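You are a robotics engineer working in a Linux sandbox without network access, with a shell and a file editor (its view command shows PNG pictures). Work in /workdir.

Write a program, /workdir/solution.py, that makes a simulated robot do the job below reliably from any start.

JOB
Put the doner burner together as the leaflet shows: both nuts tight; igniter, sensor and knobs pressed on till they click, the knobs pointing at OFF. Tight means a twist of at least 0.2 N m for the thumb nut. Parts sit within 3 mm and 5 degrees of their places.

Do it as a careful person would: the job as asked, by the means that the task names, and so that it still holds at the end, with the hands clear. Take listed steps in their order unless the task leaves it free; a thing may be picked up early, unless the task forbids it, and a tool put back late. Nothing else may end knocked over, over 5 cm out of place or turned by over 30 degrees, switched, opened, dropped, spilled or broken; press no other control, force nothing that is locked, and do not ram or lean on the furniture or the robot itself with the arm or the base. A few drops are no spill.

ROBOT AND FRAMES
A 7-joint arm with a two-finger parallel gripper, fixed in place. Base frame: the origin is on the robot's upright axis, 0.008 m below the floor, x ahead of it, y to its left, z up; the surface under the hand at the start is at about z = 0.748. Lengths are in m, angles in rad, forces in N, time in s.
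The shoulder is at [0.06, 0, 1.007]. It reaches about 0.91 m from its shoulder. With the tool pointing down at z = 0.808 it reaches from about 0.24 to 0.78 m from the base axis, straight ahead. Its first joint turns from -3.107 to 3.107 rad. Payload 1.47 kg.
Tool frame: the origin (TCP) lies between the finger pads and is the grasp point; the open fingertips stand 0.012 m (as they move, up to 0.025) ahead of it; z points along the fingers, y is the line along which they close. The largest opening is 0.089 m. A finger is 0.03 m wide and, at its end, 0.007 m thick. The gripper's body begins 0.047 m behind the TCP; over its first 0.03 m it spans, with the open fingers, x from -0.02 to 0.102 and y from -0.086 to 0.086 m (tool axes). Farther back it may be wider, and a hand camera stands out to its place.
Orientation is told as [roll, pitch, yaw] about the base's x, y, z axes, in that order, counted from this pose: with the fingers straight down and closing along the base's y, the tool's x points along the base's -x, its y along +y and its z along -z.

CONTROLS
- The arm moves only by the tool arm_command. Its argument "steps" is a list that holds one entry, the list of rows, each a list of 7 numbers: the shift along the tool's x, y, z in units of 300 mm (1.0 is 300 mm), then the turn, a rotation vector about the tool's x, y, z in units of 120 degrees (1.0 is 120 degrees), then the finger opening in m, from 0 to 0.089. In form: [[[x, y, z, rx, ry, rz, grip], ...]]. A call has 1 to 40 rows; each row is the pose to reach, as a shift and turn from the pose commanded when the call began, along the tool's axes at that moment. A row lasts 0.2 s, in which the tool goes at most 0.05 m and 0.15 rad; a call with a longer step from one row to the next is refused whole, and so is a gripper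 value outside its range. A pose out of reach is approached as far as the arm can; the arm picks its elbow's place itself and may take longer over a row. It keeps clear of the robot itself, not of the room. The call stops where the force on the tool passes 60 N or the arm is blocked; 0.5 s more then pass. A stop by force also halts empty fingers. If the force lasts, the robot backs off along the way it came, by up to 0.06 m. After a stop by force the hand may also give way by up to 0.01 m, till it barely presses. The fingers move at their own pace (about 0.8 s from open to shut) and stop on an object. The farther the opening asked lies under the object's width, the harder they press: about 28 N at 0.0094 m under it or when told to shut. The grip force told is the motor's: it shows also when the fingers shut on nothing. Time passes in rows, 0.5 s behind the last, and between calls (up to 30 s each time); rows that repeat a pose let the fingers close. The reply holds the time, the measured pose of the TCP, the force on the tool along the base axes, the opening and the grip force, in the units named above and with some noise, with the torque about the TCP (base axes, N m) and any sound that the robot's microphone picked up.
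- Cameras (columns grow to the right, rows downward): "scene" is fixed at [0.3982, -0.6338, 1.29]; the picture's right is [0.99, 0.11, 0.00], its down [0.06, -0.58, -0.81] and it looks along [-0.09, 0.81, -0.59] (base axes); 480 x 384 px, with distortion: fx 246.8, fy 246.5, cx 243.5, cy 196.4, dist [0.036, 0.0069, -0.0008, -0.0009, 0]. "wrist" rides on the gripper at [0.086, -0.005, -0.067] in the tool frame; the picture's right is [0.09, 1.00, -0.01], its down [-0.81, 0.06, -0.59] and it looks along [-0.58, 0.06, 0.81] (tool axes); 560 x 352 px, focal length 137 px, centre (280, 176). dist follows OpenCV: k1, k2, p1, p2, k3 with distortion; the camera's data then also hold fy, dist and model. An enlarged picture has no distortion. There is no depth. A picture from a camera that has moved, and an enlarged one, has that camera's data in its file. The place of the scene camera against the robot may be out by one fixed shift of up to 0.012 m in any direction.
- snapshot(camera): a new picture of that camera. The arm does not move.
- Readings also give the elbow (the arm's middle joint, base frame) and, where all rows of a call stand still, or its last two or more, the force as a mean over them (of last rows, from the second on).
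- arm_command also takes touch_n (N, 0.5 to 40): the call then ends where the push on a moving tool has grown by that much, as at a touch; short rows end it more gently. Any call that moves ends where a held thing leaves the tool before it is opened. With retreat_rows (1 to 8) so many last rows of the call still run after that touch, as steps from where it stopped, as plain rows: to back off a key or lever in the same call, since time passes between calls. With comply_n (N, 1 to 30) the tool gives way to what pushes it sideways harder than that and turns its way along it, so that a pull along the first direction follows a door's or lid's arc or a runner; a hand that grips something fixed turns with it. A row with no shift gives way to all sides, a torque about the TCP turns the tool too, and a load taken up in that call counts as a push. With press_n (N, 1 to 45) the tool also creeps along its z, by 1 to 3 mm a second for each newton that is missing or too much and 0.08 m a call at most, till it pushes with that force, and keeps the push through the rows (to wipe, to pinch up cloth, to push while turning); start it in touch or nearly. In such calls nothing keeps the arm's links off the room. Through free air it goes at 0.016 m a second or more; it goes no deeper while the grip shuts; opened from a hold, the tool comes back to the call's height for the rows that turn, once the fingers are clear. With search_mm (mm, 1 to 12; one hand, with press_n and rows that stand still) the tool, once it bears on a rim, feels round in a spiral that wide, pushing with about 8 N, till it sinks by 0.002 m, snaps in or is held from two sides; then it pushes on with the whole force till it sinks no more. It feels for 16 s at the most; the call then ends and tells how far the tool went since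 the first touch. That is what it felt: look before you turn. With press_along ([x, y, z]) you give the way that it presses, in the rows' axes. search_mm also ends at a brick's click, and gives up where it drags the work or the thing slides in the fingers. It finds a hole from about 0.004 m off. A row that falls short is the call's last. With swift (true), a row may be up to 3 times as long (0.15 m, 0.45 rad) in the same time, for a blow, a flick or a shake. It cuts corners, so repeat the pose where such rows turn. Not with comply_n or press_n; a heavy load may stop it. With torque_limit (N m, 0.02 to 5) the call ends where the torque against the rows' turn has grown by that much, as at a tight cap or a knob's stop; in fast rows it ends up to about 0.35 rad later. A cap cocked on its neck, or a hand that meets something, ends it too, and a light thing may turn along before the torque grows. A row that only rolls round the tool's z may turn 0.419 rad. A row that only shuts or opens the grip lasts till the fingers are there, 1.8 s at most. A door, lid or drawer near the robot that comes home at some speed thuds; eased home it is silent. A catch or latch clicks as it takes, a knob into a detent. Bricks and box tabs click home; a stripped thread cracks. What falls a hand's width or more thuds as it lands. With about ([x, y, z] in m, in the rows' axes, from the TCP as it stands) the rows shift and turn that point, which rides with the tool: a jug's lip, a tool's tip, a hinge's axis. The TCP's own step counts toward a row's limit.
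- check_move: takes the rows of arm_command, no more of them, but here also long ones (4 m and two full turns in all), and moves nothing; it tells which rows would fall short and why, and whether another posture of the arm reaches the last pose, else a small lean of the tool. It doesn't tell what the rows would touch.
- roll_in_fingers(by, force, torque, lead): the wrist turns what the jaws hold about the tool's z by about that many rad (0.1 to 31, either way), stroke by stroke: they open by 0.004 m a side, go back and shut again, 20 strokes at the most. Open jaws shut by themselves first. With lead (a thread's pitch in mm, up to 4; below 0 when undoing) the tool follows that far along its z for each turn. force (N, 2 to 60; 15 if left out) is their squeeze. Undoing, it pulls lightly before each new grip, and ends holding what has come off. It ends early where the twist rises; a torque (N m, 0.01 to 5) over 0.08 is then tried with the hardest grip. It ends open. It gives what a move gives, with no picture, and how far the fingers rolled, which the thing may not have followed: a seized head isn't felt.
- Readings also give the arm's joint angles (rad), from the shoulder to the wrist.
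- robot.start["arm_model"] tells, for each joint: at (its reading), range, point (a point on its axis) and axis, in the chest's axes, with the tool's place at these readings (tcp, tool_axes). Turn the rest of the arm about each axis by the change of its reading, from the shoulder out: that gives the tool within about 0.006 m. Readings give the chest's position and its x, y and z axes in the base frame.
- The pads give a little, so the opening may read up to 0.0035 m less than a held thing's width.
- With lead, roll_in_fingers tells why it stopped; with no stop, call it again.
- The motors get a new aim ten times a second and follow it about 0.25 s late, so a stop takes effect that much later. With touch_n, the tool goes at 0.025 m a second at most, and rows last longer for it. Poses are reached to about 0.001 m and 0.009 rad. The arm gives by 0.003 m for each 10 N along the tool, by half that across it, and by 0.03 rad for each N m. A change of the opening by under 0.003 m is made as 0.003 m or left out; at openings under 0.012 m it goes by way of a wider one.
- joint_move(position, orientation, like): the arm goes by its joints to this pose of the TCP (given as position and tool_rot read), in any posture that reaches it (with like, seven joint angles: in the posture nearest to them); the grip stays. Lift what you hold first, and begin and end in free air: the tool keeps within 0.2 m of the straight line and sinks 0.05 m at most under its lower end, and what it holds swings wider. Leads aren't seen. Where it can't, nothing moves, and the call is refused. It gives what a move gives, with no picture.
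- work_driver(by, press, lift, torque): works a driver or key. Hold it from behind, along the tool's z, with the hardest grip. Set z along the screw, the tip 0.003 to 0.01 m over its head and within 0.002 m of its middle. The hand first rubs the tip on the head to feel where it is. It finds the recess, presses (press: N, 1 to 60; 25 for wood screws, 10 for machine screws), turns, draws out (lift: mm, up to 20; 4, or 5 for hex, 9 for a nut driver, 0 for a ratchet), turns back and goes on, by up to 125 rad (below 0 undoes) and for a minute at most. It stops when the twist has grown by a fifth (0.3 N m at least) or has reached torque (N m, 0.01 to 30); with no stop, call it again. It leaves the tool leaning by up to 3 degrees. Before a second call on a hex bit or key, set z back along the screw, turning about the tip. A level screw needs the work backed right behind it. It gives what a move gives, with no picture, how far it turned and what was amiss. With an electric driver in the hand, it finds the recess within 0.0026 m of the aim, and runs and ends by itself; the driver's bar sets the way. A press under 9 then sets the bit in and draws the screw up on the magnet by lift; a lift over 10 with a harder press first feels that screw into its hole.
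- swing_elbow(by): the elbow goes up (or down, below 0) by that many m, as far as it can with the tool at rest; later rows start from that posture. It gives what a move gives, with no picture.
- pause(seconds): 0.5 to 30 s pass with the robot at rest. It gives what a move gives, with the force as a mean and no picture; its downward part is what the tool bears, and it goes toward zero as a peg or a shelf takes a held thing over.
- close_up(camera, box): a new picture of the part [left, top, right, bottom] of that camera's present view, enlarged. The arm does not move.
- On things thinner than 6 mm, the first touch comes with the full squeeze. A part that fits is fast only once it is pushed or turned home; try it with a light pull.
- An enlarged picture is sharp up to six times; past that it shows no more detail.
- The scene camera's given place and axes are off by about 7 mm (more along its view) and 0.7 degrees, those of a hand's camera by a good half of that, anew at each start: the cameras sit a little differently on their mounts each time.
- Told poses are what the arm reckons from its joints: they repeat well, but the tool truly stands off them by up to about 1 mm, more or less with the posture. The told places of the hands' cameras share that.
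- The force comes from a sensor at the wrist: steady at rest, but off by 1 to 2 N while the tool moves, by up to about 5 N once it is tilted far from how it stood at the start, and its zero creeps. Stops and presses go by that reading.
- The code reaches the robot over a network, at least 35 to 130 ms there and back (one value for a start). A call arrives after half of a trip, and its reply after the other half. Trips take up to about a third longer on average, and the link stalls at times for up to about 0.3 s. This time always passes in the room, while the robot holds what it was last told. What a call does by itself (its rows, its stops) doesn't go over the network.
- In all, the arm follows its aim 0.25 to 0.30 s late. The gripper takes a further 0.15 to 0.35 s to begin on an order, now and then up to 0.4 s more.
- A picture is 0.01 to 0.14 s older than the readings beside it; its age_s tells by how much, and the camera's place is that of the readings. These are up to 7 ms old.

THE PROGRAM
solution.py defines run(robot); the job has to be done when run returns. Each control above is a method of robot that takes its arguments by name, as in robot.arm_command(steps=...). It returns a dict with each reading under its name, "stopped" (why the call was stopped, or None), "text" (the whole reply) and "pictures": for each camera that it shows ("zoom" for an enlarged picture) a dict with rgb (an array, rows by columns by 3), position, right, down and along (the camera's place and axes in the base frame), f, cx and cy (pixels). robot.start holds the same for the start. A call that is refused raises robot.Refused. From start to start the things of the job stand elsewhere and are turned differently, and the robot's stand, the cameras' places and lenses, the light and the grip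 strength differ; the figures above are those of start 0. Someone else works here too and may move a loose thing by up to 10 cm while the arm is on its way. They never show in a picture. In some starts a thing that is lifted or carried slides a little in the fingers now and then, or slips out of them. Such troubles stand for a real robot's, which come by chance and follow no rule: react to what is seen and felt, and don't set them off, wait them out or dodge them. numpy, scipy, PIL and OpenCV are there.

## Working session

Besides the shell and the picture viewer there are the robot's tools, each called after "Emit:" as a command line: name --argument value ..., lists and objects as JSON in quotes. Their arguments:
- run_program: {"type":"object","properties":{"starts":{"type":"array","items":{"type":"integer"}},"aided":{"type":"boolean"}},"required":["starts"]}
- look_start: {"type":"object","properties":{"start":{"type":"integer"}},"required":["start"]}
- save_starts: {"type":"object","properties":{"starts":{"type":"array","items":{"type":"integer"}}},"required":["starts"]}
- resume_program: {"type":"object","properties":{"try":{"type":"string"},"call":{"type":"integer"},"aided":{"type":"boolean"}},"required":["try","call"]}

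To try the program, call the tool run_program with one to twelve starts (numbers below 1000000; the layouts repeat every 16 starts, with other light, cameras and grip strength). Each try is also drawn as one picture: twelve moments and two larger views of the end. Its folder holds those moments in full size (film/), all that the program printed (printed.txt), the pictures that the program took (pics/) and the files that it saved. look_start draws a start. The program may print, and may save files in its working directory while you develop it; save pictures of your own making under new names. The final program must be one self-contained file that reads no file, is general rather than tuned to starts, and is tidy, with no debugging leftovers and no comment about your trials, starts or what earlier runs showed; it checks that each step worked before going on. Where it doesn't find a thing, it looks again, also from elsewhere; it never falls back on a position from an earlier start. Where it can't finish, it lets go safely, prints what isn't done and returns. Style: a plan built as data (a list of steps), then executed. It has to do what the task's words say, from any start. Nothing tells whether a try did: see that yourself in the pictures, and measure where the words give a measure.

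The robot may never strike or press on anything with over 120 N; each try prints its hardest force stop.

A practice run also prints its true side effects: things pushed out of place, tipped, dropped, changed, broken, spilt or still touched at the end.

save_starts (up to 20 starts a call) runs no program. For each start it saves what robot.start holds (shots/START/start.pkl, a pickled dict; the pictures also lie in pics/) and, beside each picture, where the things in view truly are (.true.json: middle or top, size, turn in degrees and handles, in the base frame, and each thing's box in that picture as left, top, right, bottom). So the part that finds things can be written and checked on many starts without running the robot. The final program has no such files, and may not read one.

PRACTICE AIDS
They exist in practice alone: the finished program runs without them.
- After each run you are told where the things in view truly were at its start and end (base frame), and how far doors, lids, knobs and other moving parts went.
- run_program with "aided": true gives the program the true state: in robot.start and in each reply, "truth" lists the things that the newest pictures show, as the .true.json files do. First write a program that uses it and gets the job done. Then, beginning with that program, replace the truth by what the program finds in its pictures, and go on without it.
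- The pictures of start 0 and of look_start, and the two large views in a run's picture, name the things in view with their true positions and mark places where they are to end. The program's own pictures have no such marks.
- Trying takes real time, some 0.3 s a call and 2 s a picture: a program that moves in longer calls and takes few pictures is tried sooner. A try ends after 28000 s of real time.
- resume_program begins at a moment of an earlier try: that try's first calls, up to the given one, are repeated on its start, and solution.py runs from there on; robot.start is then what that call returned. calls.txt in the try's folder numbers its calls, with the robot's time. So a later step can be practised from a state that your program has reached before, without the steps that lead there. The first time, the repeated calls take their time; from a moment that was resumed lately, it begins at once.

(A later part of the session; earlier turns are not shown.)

View /workdir/tmp/o.png

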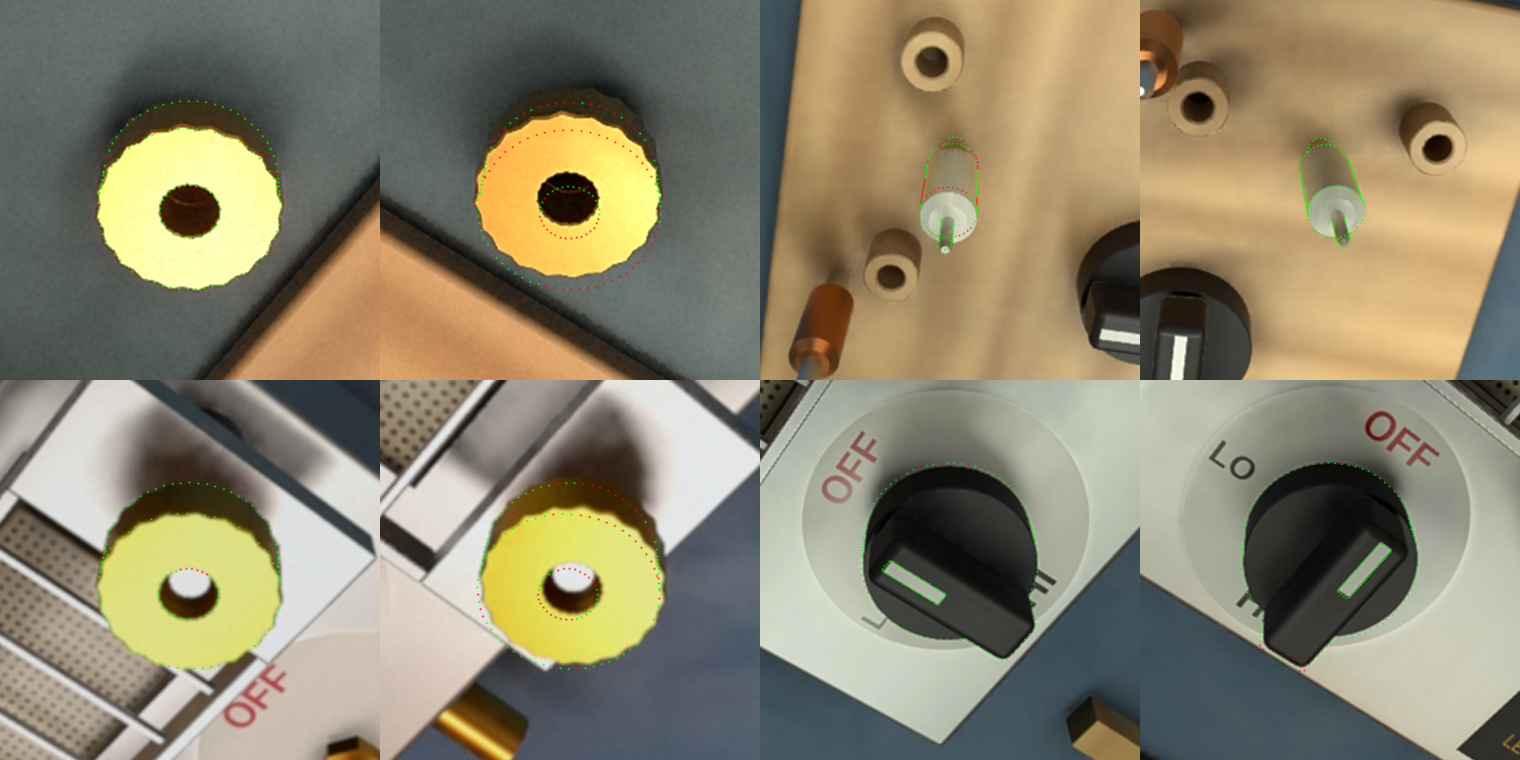

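```bash
cd /workdir && wc -l src/*.py solution.py && cat build.py && cat src/a_base.py src/e_arm.py
```

```text
   105 src/a_base.py
   175 src/b_solids.py
   100 src/c_shapes.py
    89 src/collect.py
   176 src/d_vision.py
    75 src/dbg.py
    23 src/drop.py
   215 src/e_arm.py
    86 src/exp1.py
    75 src/exp2.py
    26 src/exp3.py
   201 src/f_search.py
    63 src/g_eye.py
   222 src/h_scene.py
   200 src/i_grasps.py
    27 src/j_plan.py
   214 src/k_looking.py
   326 src/l_fitting.py
    35 src/m_run.py
    33 src/tight.py
     8 src/xp.py
  2134 solution.py
  4608 total
"""build.py [extra pieces...] -> solution.py = src/[a-y]_*.py + extras (src/NAME.py)"""
import sys,glob
fs=sorted(glob.glob('/workdir/src/[a-y]_*.py'))+[f'/workdir/src/{n}.py' for n in sys.argv[1:]]
t=''.join(open(f).read() for f in fs); compile(t,'solution.py','exec'); open('/workdir/solution.py','w').write(t); print(len(t.splitlines()),'lines')
"""Puts the doner burner together as its leaflet shows.

The hand camera is calibrated on the burner case, every part is found by fitting its
shape to the edges in close-up pictures, and a list of steps (PLAN) is worked through.
Shapes are given in mm at nominal size; everything else is in m, rad, N and the base frame.
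"""
from dataclasses import dataclass, field, replace
from functools import cached_property, lru_cache
from itertools import product, takewhile

import cv2
import numpy as np
from scipy import ndimage
from scipy.spatial import KDTree
from scipy.spatial.transform import Rotation

UP = np.array([0.0, 0.0, 1.0])
MM = 0.001


class Trouble(Exception):
    """An action did not work out; its step may be tried again."""


class Lost(Exception):
    """The job cannot go on."""


# ---------------------------------------------------------------- geometry

def turn(vector):
    return Rotation.from_rotvec(vector).as_matrix()


def turn_z(angle):
    return turn(UP * angle)


def turn_vector(matrix):
    return Rotation.from_matrix(matrix).as_rotvec()


def norm(v):
    return np.linalg.norm(v, axis=-1)


def unit(v):
    v = np.asarray(v, float)
    return v / (norm(v)[..., None] + 1e-12)


def wrap(angle):
    return (angle + np.pi) % (2 * np.pi) - np.pi


def turns(count, first=0.0):
    return first + np.arange(count) * 2 * np.pi / count


def heading(angle):
    return np.stack([np.cos(angle), np.sin(angle), np.zeros_like(angle)], -1)


def bearing(v):
    return np.arctan2(v[1], v[0])


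def angle_between(a, b):
    return np.arctan2(norm(np.cross(a, b)), np.dot(a, b))


def swing(a, b):
    """The shortest turn, as a rotation vector, that takes direction a to b."""
    return unit(np.cross(a, b)) * angle_between(a, b)


@dataclass(frozen=True, eq=False)
class Pose:
    p: np.ndarray = field(default_factory=lambda: np.zeros(3))
    R: np.ndarray = field(default_factory=lambda: np.eye(3))

    def __mul__(self, other):
        return Pose(self.R @ other.p + self.p, self.R @ other.R)

    def inverse(self):
        return Pose(-self.R.T @ self.p, self.R.T)

    def out(self, points):
        return np.asarray(points) @ self.R.T + self.p

    def into(self, points):
        return (np.asarray(points) - self.p) @ self.R

    def shifted(self, by):
        return Pose(self.p + by, self.R)

    def turned(self, vector, about=None):
        about = self.p if about is None else about
        R = turn(vector)
        return Pose(about + R @ (self.p - about), R @ self.R)


def angle_off(a, b):
    """The angle by which two poses are turned against each other."""
    return norm(turn_vector(a.R @ b.R.T))


# ---------------------------------------------------------------- the arm

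FINGERS_DOWN = np.diag([-1.0, 1.0, -1.0])
SHOULDER = np.array([0.06, 0.0, 1.007])
UPPER_ARM, FOREARM, FOREARM_KINK, WRIST_CRANK, HAND_LENGTH = 0.298, 0.351, 0.22, 0.076, 0.247
WIDE_OPEN = 0.089
ROW_SHIFT, ROW_TURN, MOST_ROWS = 0.045, 0.14, 40
MOST_STRETCH, MOST_ROLL = 0.642, 2.65
HARDEST_PUSH = 50.0


def attitude(yaw, lean=(0.0, 0.0, 0.0)):
    """Tool axes: fingers down, turned by yaw, then leaned by a level rotation vector."""
    return turn(lean) @ turn_z(yaw) @ FINGERS_DOWN


def yaw_and_lean(R):
    lean = swing(-UP, R[:, 2])
    return bearing(-(turn(-lean) @ R)[:, 0]), lean


def wrist_offset(pose):
    return pose.p - HAND_LENGTH * pose.R[:, 2] - SHOULDER


def stretch(pose):
    """The distance from the shoulder to the wrist's joint that the pose takes."""
    offset = wrist_offset(pose)
    along = offset @ pose.R[:, 2]
    return np.hypot(along, np.sqrt(max(offset @ offset - along ** 2, 0)) - WRIST_CRANK)


def roll(pose):
    """Roughly the angle of the last joint; zero where the hand camera points away from the robot."""
    return wrap(bearing(wrist_offset(pose)) - np.pi - yaw_and_lean(pose.R)[0])


def wrist_joints(pose):
    """The angles of the last two joints with the elbow up."""
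    fingers, offset = pose.R[:, 2], wrist_offset(pose)
    forearm = unit(offset)
    for _ in range(3):
        joint = offset - WRIST_CRANK * unit(forearm - (forearm @ fingers) * fingers)
        span = norm(joint)
        droop = np.arccos(min((span ** 2 + FOREARM ** 2 - UPPER_ARM ** 2) / (2 * span * FOREARM), 1))
        slope = np.arcsin(joint[2] / span) - droop - FOREARM_KINK
        forearm = np.cos(slope) * heading(bearing(joint)) + np.sin(slope) * UP
    rough = roll(pose)
    return angle_between(forearm, fingers), rough - wrap(bearing(forearm @ pose.R) + rough)


def reachable(pose):
    """Whether the arm gets there without straightening its wrist, which could make it flip over."""
    if stretch(pose) > MOST_STRETCH or abs(roll(pose)) > MOST_ROLL or norm(wrist_offset(pose)[:2]) < 0.19:
        return False
    bend, last = wrist_joints(pose)
    return bend > 0.22 and abs(last) < MOST_ROLL + 0.22


def outward(point, angle):
    """The rotation vector that leans the fingers away from the robot."""
    return np.cross(heading(bearing(point - SHOULDER)), UP) * angle


def leaned(pose, about=None, most_stretch=MOST_STRETCH):
    """The pose leaned outward about a point just as far as the arm needs to reach it."""
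    step = outward(pose.p, 0.01)
    for _ in range(100):
        if stretch(pose) < most_stretch:
            break
        pose = pose.turned(step, about)
    return pose


def poses_between(a, b, pace=ROW_SHIFT):
    """Poses on the straight way from a to b, turning the way that the last joint allows."""
    (yaw, lean), (last_yaw, last_lean) = yaw_and_lean(a.R), yaw_and_lean(b.R)
    allowed = wrap(bearing(wrist_offset(b)) - bearing(wrist_offset(a))) - roll(b) + roll(a)
    change = allowed + wrap(last_yaw - yaw - allowed)
    n = int(max(norm(b.p - a.p) / pace, (abs(change) + norm(last_lean - lean)) / ROW_TURN)) + 1
    poses = [Pose(a.p + t * (b.p - a.p), attitude(yaw + t * change, lean + t * (last_lean - lean)))
             for t in np.arange(1, n + 1) / n]
    return [leaned(pose, most_stretch=MOST_STRETCH + 0.003) for pose in poses]


def in_rows(start, poses):
    """The poses, with more put in wherever a step is longer than a row may be."""
    for pose in poses:
        shift, twist = pose.p - start.p, turn_vector(pose.R @ start.R.T)
        n = int(0.95 * max(norm(shift) / ROW_SHIFT, norm(twist) / ROW_TURN)) + 1
        yield from (start.shifted(t * shift).turned(t * twist) for t in np.arange(1, n + 1) / n)
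        start = pose


class Arm:
    """Moves the tool to poses in the base frame and keeps the last readings."""

    def __init__(self, robot):
        self.robot = robot
        self.opening = WIDE_OPEN
        self.heard = ""
        self.read(robot.start)
        self.aim = self.pose

    def read(self, reply):
        self.reply = reply
        self.pose = Pose(np.array(reply["position"], float),
                         Rotation.from_euler("xyz", reply["tool_rot"]).as_matrix() @ FINGERS_DOWN)
        self.force = np.array(reply.get("mean force", reply["ft_force"]), float)
        self.torque = np.array(reply["ft_torque"], float)
        self.width = reply["grip_width"]
        self.heard += "".join(line for line in reply["text"].splitlines() if line.startswith("heard"))
        return reply

    def follow(self, poses, **options):
        """Runs through the poses, a row each. Tells whether the call was stopped on its way."""
        poses = list(in_rows(self.aim, poses))
        for first in range(0, len(poses), MOST_ROWS):
            part = poses[first:first + MOST_ROWS]
            steps = [self.aim.inverse() * pose for pose in part]
            rows = [[*(s.p / 0.3), *(turn_vector(s.R) / np.radians(120)), self.opening] for s in steps]
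            reply = self.read(self.robot.arm_command(steps=[np.round(rows, 8).tolist()], **options))
            self.aim = part[-1]
            if reply["stopped"] or "out of reach" in reply["text"]:
                self.aim = self.pose
                return True
        return False

    def move(self, pose, pace=ROW_SHIFT, **options):
        return self.follow(poses_between(self.aim, pose, pace), **options)

    def grip(self, opening):
        self.opening = float(np.clip(opening, 0, WIDE_OPEN))
        self.follow([self.aim] * 2)
        return self.width

    def go(self, pose, pace=ROW_SHIFT):
        if self.move(pose, pace) and self.reply["stopped"]:
            raise Trouble(f"the arm was stopped ({self.reply['stopped']})")

    def settle(self, pose):
        """Goes to a pose in free air and takes out what is left of the error."""
        self.go(pose, 0.02)
        for _ in range(2):
            shift, twist = self.pose.p - pose.p, turn_vector(self.pose.R @ pose.R.T)
            if norm(shift) < 0.7 * MM and norm(twist) < 0.008:
                break
            self.aim = pose.shifted(0.8 * shift).turned(0.8 * twist)
            self.go(pose)

    def lower(self, pose, pace=0.003):
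        """Goes slowly to the pose or till something bears the tool. Gives the height that is left."""
        for _ in range(5):
            height = self.pose.p[2]
            if not self.move(pose, pace, touch_n=3.5) or height - self.pose.p[2] < MM:
                break
        return self.pose.p[2] - pose.p[2]

    def insert(self, pose, near_enough, searches):
        """Lowers the tool to the pose, feeling for the way where it sticks. Tells whether it came near enough."""
        left = self.lower(pose)
        for _ in range(searches):
            if left > near_enough:
                self.follow([self.aim] * 5, press_n=6, press_along=(-UP @ self.aim.R).tolist(), search_mm=3.5)
                self.aim = self.pose
                left = self.lower(self.aim.shifted(UP * (pose.p - self.aim.p)))
        return left <= near_enough

    def push_till_snap(self):
        """Pushes down harder and harder, steering against the arm's bending, and eases off the same way."""
        start, free = self.pose, self.force
        aims, bends, pushes = [self.aim], [], []
        drift = np.zeros(3)
        while "snap" not in self.heard and norm(self.aim.p - self.pose.p) < 0.032 and start.p[2] - self.pose.p[2] < 0.01:
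            astray = (self.pose.p - start.p - 0.3 * MM * (self.force - free)) * [1, 1, 0]
            drift += 0.3 * astray
            askew = turn_vector(self.pose.R @ start.R.T)
            aims.append(self.aim.shifted(-0.0018 * UP - 0.7 * astray - drift).turned(-0.7 * askew))
            if self.follow(aims[-1:]):
                break
            bends.append([*(self.aim.p - self.pose.p), *turn_vector(self.aim.R @ self.pose.R.T)])
            pushes.append(self.force[2] - free[2])
            if max(pushes) < 2.5:
                del aims[:-1]
        way = aims[::-1]
        if "snap" not in self.heard and pushes and 15 < pushes[-1] < HARDEST_PUSH:
            give = np.polyfit(pushes, bends, 1)[0]
            further = [way[0].shifted(more * give[:3]).turned(more * give[3:])
                       for more in np.linspace(0, HARDEST_PUSH - pushes[-1], 9)]
            way = further + further[-1:] * 3 + further[::-2] + way
        self.follow(way)

    def swing_to(self, pose):
        """Goes by the joints to a pose high in free air, ending with the elbow up."""
        like = [bearing(wrist_offset(pose)), 0.1, 0, 1.9, 0, 1.2, roll(pose)]
        orientation = Rotation.from_matrix(pose.R @ FINGERS_DOWN).as_euler("xyz")
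        try:
            self.read(self.robot.joint_move(position=pose.p.tolist(), orientation=orientation.tolist(),
                                            like=np.array(like).tolist()))
            self.aim = self.pose
        except self.robot.Refused:
            self.go(pose)

    def unfold(self):
        """Takes up an easy posture from which all of the table is in reach."""
        angle = np.clip(bearing(self.pose.p - SHOULDER), -1, 1)
        self.swing_to(Pose(SHOULDER + 0.45 * heading(angle) + 0.1 * UP, attitude(angle - np.pi)))

    def keep_elbow_up(self):
        """Raises the elbow if it has swung aside. Tells whether the posture is a good one."""
        if abs(self.reply["joint angles"][2]) > 0.6:
            self.read(self.robot.swing_elbow(by=0.2))
        return abs(self.reply["joint angles"][2]) < 1.0
```

```bash
cd /workdir && cat src/g_eye.py src/k_looking.py
```

```text
# ---------------------------------------------------------------- the hand camera

BESIDE_FINGERS, UNDER_FINGERS = 0.21, 0.48     # how far a line of sight slants from the tool's z
CALIBRATION_VIEWS = [   # distance, turn round the case, lean, opening
    (0.32, 0, 0, 0.08), (0.21, -1.2, 0, 0.07), (0.21, -2.3, 0, 0.055), (0.21, 0, 0.45, 0.03),
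    (0.21, 1.2, 0, 0.04), (0.21, 2.3, 0, 0.06), (0.18, 0, 0, WIDE_OPEN)]


class Eye:
    def __init__(self, arm):
        self.arm = arm
        self.whole = View(arm.robot.snapshot(camera="wrist")["pictures"]["wrist"])
        self.seat = arm.pose.inverse() * self.whole.told
        self.mount = Pose()

    def viewpoint(self, target, distance, side=0.0, slant=BESIDE_FINGERS, lean=0.0):
        """A tool pose that shows the target from that distance; side turns the hand round it."""
        R = attitude(bearing(target - SHOULDER) - np.pi + side, outward(target, lean))
        sight = np.array([-np.sin(slant), 0, np.cos(slant)])
        return leaned(Pose(target - R @ (self.seat.p + distance * sight), R), target, MOST_STRETCH - 0.01)

    def close_up(self, target, width, height=None):
        """An enlarged picture that covers so many m round the target."""
        whole, arm = self.whole, self.arm
        whole.pose = arm.pose * self.seat * self.mount
        full = np.array([whole.width, whole.height])
        share = np.clip((np.array([width, height or width]) / whole.pixel_size(target) / full).max(), 1 / 6, 0.9)
        half = full * share / 2
        middle = np.clip(whole.project(target), half, full - half)
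        box = np.round([*(middle - half), *(middle + half)]).astype(int).tolist()
        picture = arm.robot.close_up(camera="wrist", box=box)["pictures"]["zoom"]
        return View(picture, self.mount, [hand(arm.pose, arm.width, whole=False)])

    def finger_view(self):
        arm = self.arm
        view = self.close_up(arm.pose.out([0, 0, 0.012]), 0.12, 0.06)
        view.blockers = []
        return view, Body("fingers", finger_outline(arm.width), arm.pose)

    def calibrate(self, case, views, finger_views):
        """Fits the camera's mount together with the case's pose and size. Gives the case."""
        x = np.zeros(13)
        spread = np.array([0.05, 0.05, 0.05, 0, 0, 0.2, 0.1] + [0.004, 0.004, 0.008, 0.01, 0.01, 0.01])

        def mount(y):
            return Pose(y[7:10], turn(y[10:]))

        for window in (14, 12, 10, 8, 6, 5, 4, 3, 2, 2, 1.5, 1, 1):
            pairs = [(view, None) for view in views] + (finger_views if window <= 2 else [])
            found = []
            for view, fingers in pairs:
                view.pose = view.told * mount(x)
                found.append(find_edges(view, fingers or displaced(case, x), window * MM))

            def errors_of(y):
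                return np.concatenate([edge_errors(view, fingers or displaced(case, y), edges, view.told * mount(y))
                                       for (view, fingers), edges in zip(pairs, found)])

            x = robust_solve(errors_of, x, found, window * MM, spread)
        self.mount = mount(x)
        return displaced(case, x)


# ---------------------------------------------------------------- getting about and looking

ROUGH_TABLE_Z = 0.742
SURVEY_RINGS = [(0.33, 1.25, 4), (0.55, 1.2, 5), (0.78, 1.1, 6)]    # distance, half the sweep, pictures
OVER_TABLE, OVER_CASE, OVER_ALL = 0.075, 0.115, 0.3                 # heights to travel at


class Scout:
    """Moves the hand clear of things and keeps the scene up to date."""

    def __init__(self, robot):
        self.arm = Arm(robot)
        self.eye = Eye(self.arm)
        self.scene = None
        self.held = None    # the part in the fingers, in the tool's frame

    def carried(self, tool):
        """What the fingers hold with the tool at this pose: one part or none."""
        return [self.held.at(tool * self.held.pose)] if self.held else []

    def load(self, tool):
        return [hand(tool, max(self.arm.width, self.arm.opening)), *self.carried(tool)]

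    def raised(self, tool, height):
        lowest = min(body.bottom for body in self.load(tool))
        return leaned(tool.shifted(UP * max(0, self.scene.table_z + height - lowest)))

    def rise(self, height):
        self.arm.move(self.raised(self.arm.aim, height), 0.015)

    def free_way(self, goal, least_height):
        """The poses over the tool and over the goal between which nothing is in the way."""
        obstacles = self.scene.obstacles()
        for height in np.arange(least_height, OVER_ALL + 0.02, 0.02):
            start, end = self.raised(self.arm.aim, height), self.raised(goal, height)
            if all(obstacles.room(body, below=0.012) > 0.012
                   for tool in poses_between(start, end, 0.02) for body in self.load(tool)):
                break
        return start, end

    def fly_over(self, goal, least_height=OVER_TABLE):
        """Rises and goes over the goal; if the arm ends in a bad posture, it unfolds and comes again."""
        arm = self.arm
        for unfolded in (False, True):
            start, end = self.free_way(goal, least_height)
            if norm(start.p - arm.aim.p) > 0.003:
                arm.go(start, 0.025)
            arm.go(end, 0.035 if self.held else ROW_SHIFT)
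            if (arm.keep_elbow_up() or unfolded) and norm(arm.pose.p - end.p) < 0.01:
                return
            self.rise(OVER_ALL)
            arm.unfold()
        raise Trouble("the arm does not get there")

    def travel(self, goal):
        self.fly_over(goal)
        if norm(goal.p - self.arm.aim.p) > MM:
            self.arm.go(goal, 0.03)

    def sweep(self, side):
        """Pictures of the whole table within reach."""
        views = []
        for n, (distance, half, count) in enumerate(SURVEY_RINGS):
            for angle in np.linspace(half, -half, count) * (-1) ** n + 0.3 * side:
                target = np.append((SHOULDER + distance * heading(angle))[:2], ROUGH_TABLE_Z)
                self.arm.swing_to(self.eye.viewpoint(target, 0.4, side))
                views.append(self.eye.close_up(target, 0.49, 0.3))
        return views

    def calibrate_on(self, case):
        """Looks at the case from all round to calibrate the camera. Gives the case, or None if it is not one."""
        arm, eye = self.arm, self.eye
        views, finger_views = [], []
        for distance, side, lean, opening in CALIBRATION_VIEWS:
            arm.opening = opening
            arm.go(eye.viewpoint(case.pose.p, distance, side, lean=lean))
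            views.append(eye.close_up(case.pose.p, 0.44, 0.2))
            finger_views.append(eye.finger_view())
        case = eye.calibrate(case, views, finger_views)
        if match(views, case) > 0.5:
            return case
        eye.mount = Pose()
        arm.go(leaned(arm.aim.shifted(0.2 * UP)))
        return None

    def get_bearings(self):
        """Finds the case and takes stock of the parts."""
        self.arm.unfold()
        for side in (0.0, 0.6, -0.6):
            views = self.sweep(side)
            sheet = Sheet(views, ROUGH_TABLE_Z, 0.004)
            ahead = sheet.seen & (norm(sheet.points[..., :2] - [0.55, 0]) < 0.35)
            table_tone = np.median(sheet.tones[ahead], 0) * [0, 1, 1]
            score, case = find_large("case", views, ROUGH_TABLE_Z, table_tone, [0.97, 1.03],
                                     lambda points: norm((points - SHOULDER)[..., :2]) < 0.85)
            case = self.calibrate_on(case) if score > 0.3 else None
            if case:
                break
        else:
            raise Lost("the burner case was not found")
        for view in views:
            view.pose = view.told * self.eye.mount
        self.scene = Scene(views, table_tone, case)
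        for kind in ("guard", "tile", "knob", "spacer", "nut", "sensor", "igniter"):
            self.take_stock(kind, views, LAID_OUT, trust=0.62)

    def take_stock(self, kind, views, scope=FALLEN, trust=np.inf, doubtful=()):
        """Follows up the likeliest places in the views till no part of the kind is missing."""
        scene, doubtful = self.scene, list(doubtful)

        def wanted(part, tried=()):
            known = scene.all_of(kind)
            return len(known) < sum(step.kind == kind for step in PLAN) and all(
                norm((part.middle - body.middle)[:2]) > min(0.9 * part.radius, 0.03) for body in [*known, *tried])

        tried = []
        for merit, guess in scene.leads(kind, views, scope):
            if wanted(guess, tried) and len(tried) < 6:
                grade, part = scene.recognise(self.two_views(guess), guess) if merit < trust else (PLAIN, guess)
                if grade > SURE:
                    scene.loose.append(part)
                else:
                    tried.append(guess)
                    doubtful.append((grade, part))
        for grade, part in best_first(doubtful):
            if grade > LIKELY and wanted(part):
                scene.loose.append(part)

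    def viewpoints(self, body):
        """Pairs of tool poses that show the body from two sides, the best pair first."""
        eye, along = self.eye, body.pose.R[:, 0]
        for further, side in product((0, 0.06, 0.15), (0, 0.8, -0.8, 1.6, -1.6)):
            if body.kind == "guard":
                across = wrap(2 * (bearing(along) - bearing(body.middle - SHOULDER)) + np.pi) / 2
                yield [eye.viewpoint(body.middle + shift * along, 0.22 + further, across + side / 3)
                       for shift in (-0.1, 0.1)]
            else:
                yield [eye.viewpoint(body.middle, 0.17 + 0.7 * body.radius + further, side + split, UNDER_FINGERS)
                       for split in (-0.8, 0.8)]

    def two_views(self, body):
        """Close-ups of the body's place from two sides."""
        obstacles = self.scene.obstacles()

        def faults(tools):
            return sum(2 * (obstacles.room(hand(tool, WIDE_OPEN), below=0.015) <= 0.015) + (not reachable(tool))
                       for tool in tools)

        span = (0.48, 0.2) if body.kind == "guard" else (0.07 + 1.3 * body.radius,)
        views = []
        for tool in min(self.viewpoints(body), key=faults):
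            self.travel(tool)
            views.append(self.eye.close_up(body.middle, *span))
        return views

    def look_round(self, point, span):
        """A wide picture from over a point of the table."""
        point = np.append(point[:2], self.scene.table_z + 0.015)
        self.travel(self.eye.viewpoint(point, 0.38))
        return [self.eye.close_up(point, span, 0.3)]

    def locate(self, kind):
        """A loose part of the kind, freshly measured. What is not where it was is searched for."""
        scene = self.scene
        for side in (0.0, 0.7, -0.7, None):
            known = [body for body in scene.loose if body.kind == kind]
            for guess in sorted(known, key=lambda body: not covers(scene.case, body.middle)):
                count = len(scene.loose)
                views = self.two_views(guess)
                scene.loose.remove(guess)
                grade, part = scene.recognise(views, guess)
                if grade > SURE:
                    scene.loose.append(part)
                else:
                    views = self.look_round(guess.middle, 0.45 + 2 * guess.radius)
                    self.take_stock(kind, views, doubtful=[(grade, part)])
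                if len(scene.loose) >= count:
                    return scene.loose[-1]
            if side is not None:
                self.rise(OVER_ALL)
                self.take_stock(kind, self.sweep(side))
        raise Lost(f"no {kind} was found")

    def sight_rest(self):
        """Finds the guard's rest afresh, and the guard on it; they are light and easily knocked aside."""
        scene = self.scene
        if not scene.rest:
            return
        views = self.look_round(scene.rest.middle, 0.55)
        rest = scene.large("rest", views, 0, REST_SCALES)
        if rest and match(views, rest) > 0.4:
            scene.rest = rest
        for n, known in enumerate(scene.loose):
            guard = known.kind == "guard" and scene.large("guard", views, REST_TOP * MM, [scene.scale])
            if guard and match(views, guard) > max(match(views, known), 0.4):
                scene.loose[n] = guard

    def sight_case(self, step):
        """Measures the case afresh from over a step's spot. If it is far off, finds it again and says False."""
        scene = self.scene
        others = scene.assembly() + self.carried(self.arm.pose)
        views = [self.eye.close_up(scene.case.out([*step.spot, 0]), 0.3, 0.16)]
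        case = fit(views, scene.case, [0.01, 0.01, 0, 0, 0, 0.03, 0], (4, 3, 2, 1.5, 1, 1), others)
        if match(views, case, others) > 0.45:
            scene.case = case
            return True
        views = self.look_round(scene.case.middle, 0.7)
        others = scene.assembly() + self.carried(self.arm.pose)
        _, found = find_large("case", views, scene.table_z, scene.table_tone, [scene.scale], scene.on_table)
        fits = [level_fit(views, body, others) for body in (scene.case, found) if body]
        _, scene.case = best_match(views, fits, others)
        return False
```

```bash
cd /workdir && cat src/h_scene.py src/j_plan.py src/m_run.py
```

```text
# ---------------------------------------------------------------- what is known of the table

LAID_OUT, FALLEN, ASKEW = 1, 2, 3   # the scope of a search: so many groups of TILTS are tried
TILTS = {
    "tile": [[0], [50], [17, 33, 70, 90]],
    "igniter": [[0], [90], [20, 40, 55, 72, 108, 125, 150]],
    "sensor": [[0], [90], [20, 40, 55, 72, 108, 125, 150]],
    "spacer": [[0], [90], [22, 45, 68]],
    "nut": [[0], [90, 180], [22, 45, 68, 112, 135, 158]],
    "knob": [[0], [130, 180], [22, 45, 70, 95, 155]],
}
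REST_SCALES = [0.94, 0.98, 1.02, 1.06]
TOPS = {"board": BOARD_TOP, "case": 0, "tile": 13, "guard": 7}
NUDGES = 0.0035 * np.array([(0, 0, 0), (1, 0, 0), (-1, 0, 0), (0, 1, 0), (0, -1, 0), (0, 0, 1)])
GUARD_LIES = [Pose(np.array([along, 0, rise]) * MM, turn([bank, slope, 0]))
              for along, rise in ((0, 0), (-14, 0), (14, 0), (0, -13), (0, 13), (0, 25))
              for bank, slope in ((0, 0), (0.1, 0), (-0.1, 0), (0, 0.075), (0, -0.075))]
WAISTS = {"igniter": 24, "sensor": 24, "nut": 9}    # turned over about this height they look much the same
FULL_EVIDENCE = {"tile": 0.85, "igniter": 0.72, "sensor": 0.8, "spacer": 0.88, "guard": 0.67, "nut": 0.86, "knob": 0.82}
PLAIN, SURE, LIKELY, FAIR = 0.88, 0.76, 0.6, 0.5    # grades, as shares of the full evidence


def stances(kind, scope):
    spins = turns(8)[:4] if LOOKS[kind].period else [0]
    return [turn([np.radians(tilt), 0, 0]) @ turn_z(spin)
            for tilt in np.concatenate(TILTS[kind][:scope]) for spin in (spins if tilt % 180 else [0])]


def covers(body, points, margin=0.0):
    """Whether the body, grown by margin (mm), lies over or under the points."""
    return body.hides(points * [1, 1, 0], 1000 * UP, margin)


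@dataclass
class Obstacles:
    points: np.ndarray
    table_z: float
    balked: list    # tool poses at which a grasp has failed

    def room(self, body, most=0.02, below=0.0005):
        """The body's distance from whatever stands higher than so far below its lowest point."""
        lowest = body.bottom
        if lowest < self.table_z - 0.001:
            return -1.0
        points = self.points[self.points[:, 2] > lowest - below]
        local, margin = body.into(points), most / MM
        near = ((local > body.shape.cloud.min(0) - margin) & (local < body.shape.cloud.max(0) + margin)).all(1)
        return body.distance(points[near]).min(initial=most)

    def lift_clear(self, body, height):
        """How far the body has to rise to be over that height and well away from everything."""
        lifts = height - body.bottom + np.arange(0, 0.05, 0.008)
        return next((lift for lift in lifts if self.room(body.at(body.pose.shifted(lift * UP))) > 0.01), lifts[-1])


class Scene:
    def __init__(self, views, table_tone, case):
        self.table_tone, self.case, self.scale = table_tone, case, case.scale
        self.table_z = case.out([0, 0, -CASE_HEIGHT])[2]
        self.sheet = Sheet(views, self.table_z, 0.004)
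        self.inland = self.table_map()
        self.leaflet = find_leaflet(self.sheet, table_tone, case)
        self.board = self.rest = None
        self.board = self.large("board", views, 0, [self.scale])
        self.rest = self.large("rest", views, 0, REST_SCALES)
        self.loose, self.balked = [], []
        self.fitted = {}    # by step: the part's pose in the case's frame

    def table_map(self):
        """How far each cell of the sheet lies inside the table's edge."""
        plain = (norm((self.sheet.tones - self.table_tone)[..., 1:]) < 0.07) & self.sheet.seen
        table = largest_patch(ndimage.binary_opening(plain, iterations=2)).astype(np.uint8)
        cv2.fillConvexPoly(table, cv2.convexHull(cv2.findNonZero(table)), 1)
        return ndimage.distance_transform_edt(table) * self.sheet.cell

    def on_table(self, points, margin=0.005):
        cells = (points - self.sheet.points[0, 0])[..., 1::-1] / self.sheet.cell
        inside = sample(self.inland, cells) > margin
        return inside & ~covers(self.leaflet, points) if self.leaflet else inside

    def part(self, kind, pose):
        return Body(kind, SHAPES[kind], pose, self.scale)

    def fitted_part(self, step):
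        return self.part(step.kind, self.case.pose * self.fitted[step])

    def assembly(self, without=None):
        return [self.fitted_part(step) for step in self.fitted if step is not without]

    def things(self, without=None):
        everything = [self.case, self.leaflet, self.board, self.rest, *self.loose, *self.assembly(without)]
        return [body for body in everything if body is not None and body is not without]

    def all_of(self, kind):
        return [body for body in self.things() if body.kind == kind]

    def obstacles(self, without=None):
        points = np.vstack([body.cloud for body in self.things(without)])
        return Obstacles(points[points[:, 2] > self.table_z + 0.002], self.table_z, self.balked)

    def way_out(self, part):
        """The shortest level shift after which no other loose part hangs over this one."""
        points = np.vstack([np.zeros((0, 3))] + [body.cloud for body in self.loose])
        roof = points[points[:, 2] > part.top - 0.002]
        shifts = (distance * heading(angle) for distance in np.arange(0, 0.04, 0.004) for angle in turns(16))
        return next((shift for shift in shifts if not covers(part, roof - shift, 4).any()), np.zeros(3))

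    def free_spot(self, part):
        """The nearest spot in easy reach with room for the part and for a leaning hand."""
        spots = self.sheet.points[::5, ::5].reshape(-1, 3)
        spots = spots[(np.abs(norm((spots - SHOULDER)[:, :2]) - 0.47) < 0.09) & self.on_table(spots, 0.08)]
        points = self.obstacles(part).points
        gaps = [KDTree(points[points[:, 2] > self.table_z + height, :2]).query(spots[:, :2])[0] - wanted
                for height, wanted in ((0, part.radius + 0.035), (0.025, 0.12))]
        return spots[(norm(spots - part.middle) - [30, 10] @ np.minimum(gaps, 0)).argmin()]

    def levels(self, point, within, scope=FALLEN):
        """The heights of the flat tops within that distance of the point on which a part may lie."""
        round_it = point + within * heading(turns(8))
        bearers = [body for body in self.things() if body.kind in TOPS and (scope > LAID_OUT or body is self.board)]
        heights = [body.out([0, 0, TOPS[body.kind]])[2] for body in bearers if covers(body, round_it).any()]
        if not any(covers(body, round_it).all() for body in (self.board, self.case) if body):
            heights.append(self.table_z)
        return set(np.round(heights, 4))

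    def large(self, kind, views, height, scales):
        def allowed(points):
            taken = [body.distance(points) < 0.02 for body in (self.case, self.board) if body]
            return self.on_table(points, 0.02) & ~np.any(taken, 0)

        score, body = find_large(kind, views, self.table_z + height, self.table_tone, scales, allowed)
        return level_fit(views, body, size=0.03 * (kind != "guard")) if score > 0.15 else None

    def guesses(self, view, kind, scope, near=None, within=np.inf):
        """Likely places of a kind of part in one picture, with their scores, the best first."""
        looks, eye = LOOKS[kind], view.pose.p
        sheet = Sheet([view], self.table_z + 0.012 if near is None else near[2], looks.cell)
        likeness = sheet.likeness(looks, self.table_tone)
        spots = np.flatnonzero(ndimage.uniform_filter(likeness, int(0.7 * SHAPES[kind].width * MM / looks.cell)) > 0.55)
        points = sheet.points.reshape(-1, 3)
        spots = spots[self.on_table(points[spots])]
        if near is not None:
            spots = spots[norm(points[spots] - near) < within]
        for twin in self.all_of(kind):
            spots = spots[norm(points[spots] - sheet.shadow(twin.middle, eye)) > 0.008]
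        groups = np.floor(points[spots, :2] / (30 * looks.cell)) @ [1, 1000]
        found = []
        for group in np.unique(groups):
            some = spots[groups == group]
            foot = points[some].mean(0)
            for level, R in product(self.levels(foot, 0.03, scope), stances(kind, scope)):
                body = resting(kind, self.scale, R, view.onto_level(view.project(foot), level))
                score, body = sheet.best_turn(body, eye, some, likeness)
                if score > 0.25 and level in self.levels(body.middle, 0.012, scope):
                    found.append((score, body))
        return best_first(found)

    def leads(self, kind, views, scope):
        """Roughly fitted parts that the views may show, with their merits, the likeliest first."""
        if kind == "guard":
            found = [(1.0, self.large(kind, views, height * MM, [self.scale]), views)
                     for height in (REST_TOP, CASE_HEIGHT + STEM_TOP)[:scope]]
        else:
            found = [(*guess, [view]) for view in views for guess in self.guesses(view, kind, scope)]
        others = [self.case, *self.all_of(kind)]
        fits = [(score, level_fit(shown_in, guess, others), shown_in)
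                for score, guess, shown_in in best_first(found)[:25 * scope] if guess]
        return best_first((score * match(shown_in, part, others), part) for score, part, shown_in in fits)

    def credible(self, views, part):
        """Whether a part has the colour of its kind and does not stick in something else."""
        looks = LOOKS[part.kind]
        swatches = part.out(looks.swatches)
        tone = [np.median(sample(tones(view, 1), view.project(swatches)), 0) for view in views]
        buried = np.any([body.distance(swatches) < 0 for body in self.things()], 0)
        gap = min([part.bottom - self.table_z] + [twin.distance(part.cloud).min() for twin in self.all_of(part.kind)])
        return looks.likeness(tone - self.table_tone).max() > 0.1 and buried.mean() < 0.4 and gap > -0.0035

    def mimicked(self, part):
        """Whether what looks like a tile may be just the bars of the guard."""
        return part.kind == "tile" and any(
            covers(guard, part.middle) and abs(wrap(4 * bearing(part.pose.R[:, 0] @ guard.pose.R))) < 0.35
            for guard in self.all_of("guard"))

    def recognise(self, views, guess):
        """The likeliest part that close views show about where it is guessed to be, with its grade."""
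        kind, others = guess.kind, [body for body in self.things() if body is not self.board]
        freedom = [0.01, 0.01, 0.01, 0.3, 0.3, 0.2 * (LOOKS[kind].period > 0), 0]

        def tipped(body, windows=(5, 4, 3, 3, 2, 2, 1.5, 1, 1)):
            return fit(views, body, freedom, windows, others, body.pose.R)

        def ranked(bodies):
            if kind == "knob":
                bodies = [level_fit(views, pointed(views, b), others) if b.axis[2] > 0.6 else b for b in bodies]
            return best_first((evidence(views, body, others) / FULL_EVIDENCE[kind] - 0.1 * self.mimicked(body), body)
                              for body in bodies)

        def best(scored):
            return next((pair for pair in best_first(scored)[:20] if self.credible(views, pair[1])), (0.0, guess))

        starts = [guess.at(guess.pose.shifted(shift)) for shift in NUDGES]
        if kind == "guard":
            starts += [guess.at(guess.pose * lie) for lie in GUARD_LIES]
        else:
            starts += [body for _, body in self.guesses(views[-1], kind, LAID_OUT, guess.middle, 0.03)[:2]]
        flat = ranked([level_fit(views, body, others) for body in starts])
        found = ranked([fitted for _, body in flat[:4] for fitted in (tipped(body), tipped(body, (2, 1.5, 1, 1)))])
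        found += [(score + 0.05 * (kind != "guard" and body.axis[2] > 0.9999), body) for score, body in flat]
        for scope, count in (FALLEN, 4), (ASKEW, 8):
            if kind != "guard" and best(found)[0] < PLAIN:
                found += ranked([tipped(body.at(body.pose.shifted(nearer * unit(view.pose.p - body.middle))))
                                 for view in views
                                 for _, body in self.guesses(view, kind, scope, guess.middle, 0.04 + guess.radius)[:count]
                                 for nearer in (-0.005, 0.003, 0.011)])
        _, part = best(found)
        if kind == "nut" or kind in WAISTS and part.axis[2] < 0.9:
            ways = [part.pose.turned(angle * part.pose.R[:, 0], part.out([0, 0, WAISTS[kind]])) for angle in turns(2)]
            found += ranked([tipped(part.at(pose), (2, 1.5, 1, 0.7)) for pose in ways])
        return best(found)


# ---------------------------------------------------------------- the plan

@dataclass(frozen=True, eq=False)
class Step:
    """One part goes to its spot on the case. Heights are those of its foot over the case's top, in mm."""
    name: str
    kind: str
    spot: tuple
    mouth: float            # where it meets its pocket, socket, stud or stem
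    caught: float           # from where on it can only go further in
    rest: float             # how far it goes in by its own weight
    home: float             # where it ends
    ways: int               # in how many turns about its axis it fits
    finish: str = ""        # "click" or "screw"


PLAN = [
    *(Step(f"tile {n}", "tile", spot, RIM_TOP, 2.3, 0, 0, 2) for n, spot in enumerate(POCKETS, 1)),
    Step("igniter", "igniter", SOCKETS[0], SOCKET_TOP, 8, 3.5, 2, 24, "click"),
    Step("sensor", "sensor", SOCKETS[1], SOCKET_TOP, 8, 3.5, 2, 24, "click"),
    *(Step(f"spacer {n}", "spacer", spot, STUD_TOP, 20, 0, 0, 24) for n, spot in enumerate(STUDS, 1)),
    Step("guard", "guard", (0, STUDS[0][1]), STUD_TOP, 27, 22, 22, 2),
    *(Step(f"nut {n}", "nut", spot, STUD_TOP, 41, 37.5, 30, 24, "screw") for n, spot in enumerate(STUDS, 1)),
    *(Step(f"knob {n}", "knob", spot, STEM_TOP, 10.5, 7, 5.5, 1, "click") for n, spot in enumerate(DIALS, 1)),
]


# ---------------------------------------------------------------- the job

def recover(fitter):
    for _ in range(3):
        try:
            return fitter.free_hand()
        except Trouble as trouble:
            print(f"freeing the hand: {trouble}")
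    if fitter.held:
        fitter.lay_down(OVER_ALL)


def carry_out(fitter, step):
    for _ in range(8):
        try:
            return fitter.do(step)
        except (Trouble, fitter.arm.robot.Refused) as trouble:
            print(f"{step.name}: {trouble}")
            recover(fitter)
    raise Lost(f"{step.name} failed time and again")


def run(robot):
    fitter, left = Fitter(robot), list(PLAN)
    try:
        fitter.get_bearings()
        while left:
            carry_out(fitter, left[0])
            left.pop(0)
    except (Trouble, Lost, robot.Refused) as reason:
        print(f"Stopped: {reason}. Not done: {', '.join(step.name for step in left)}.")
    if fitter.scene:
        fitter.rise(OVER_ALL)
```

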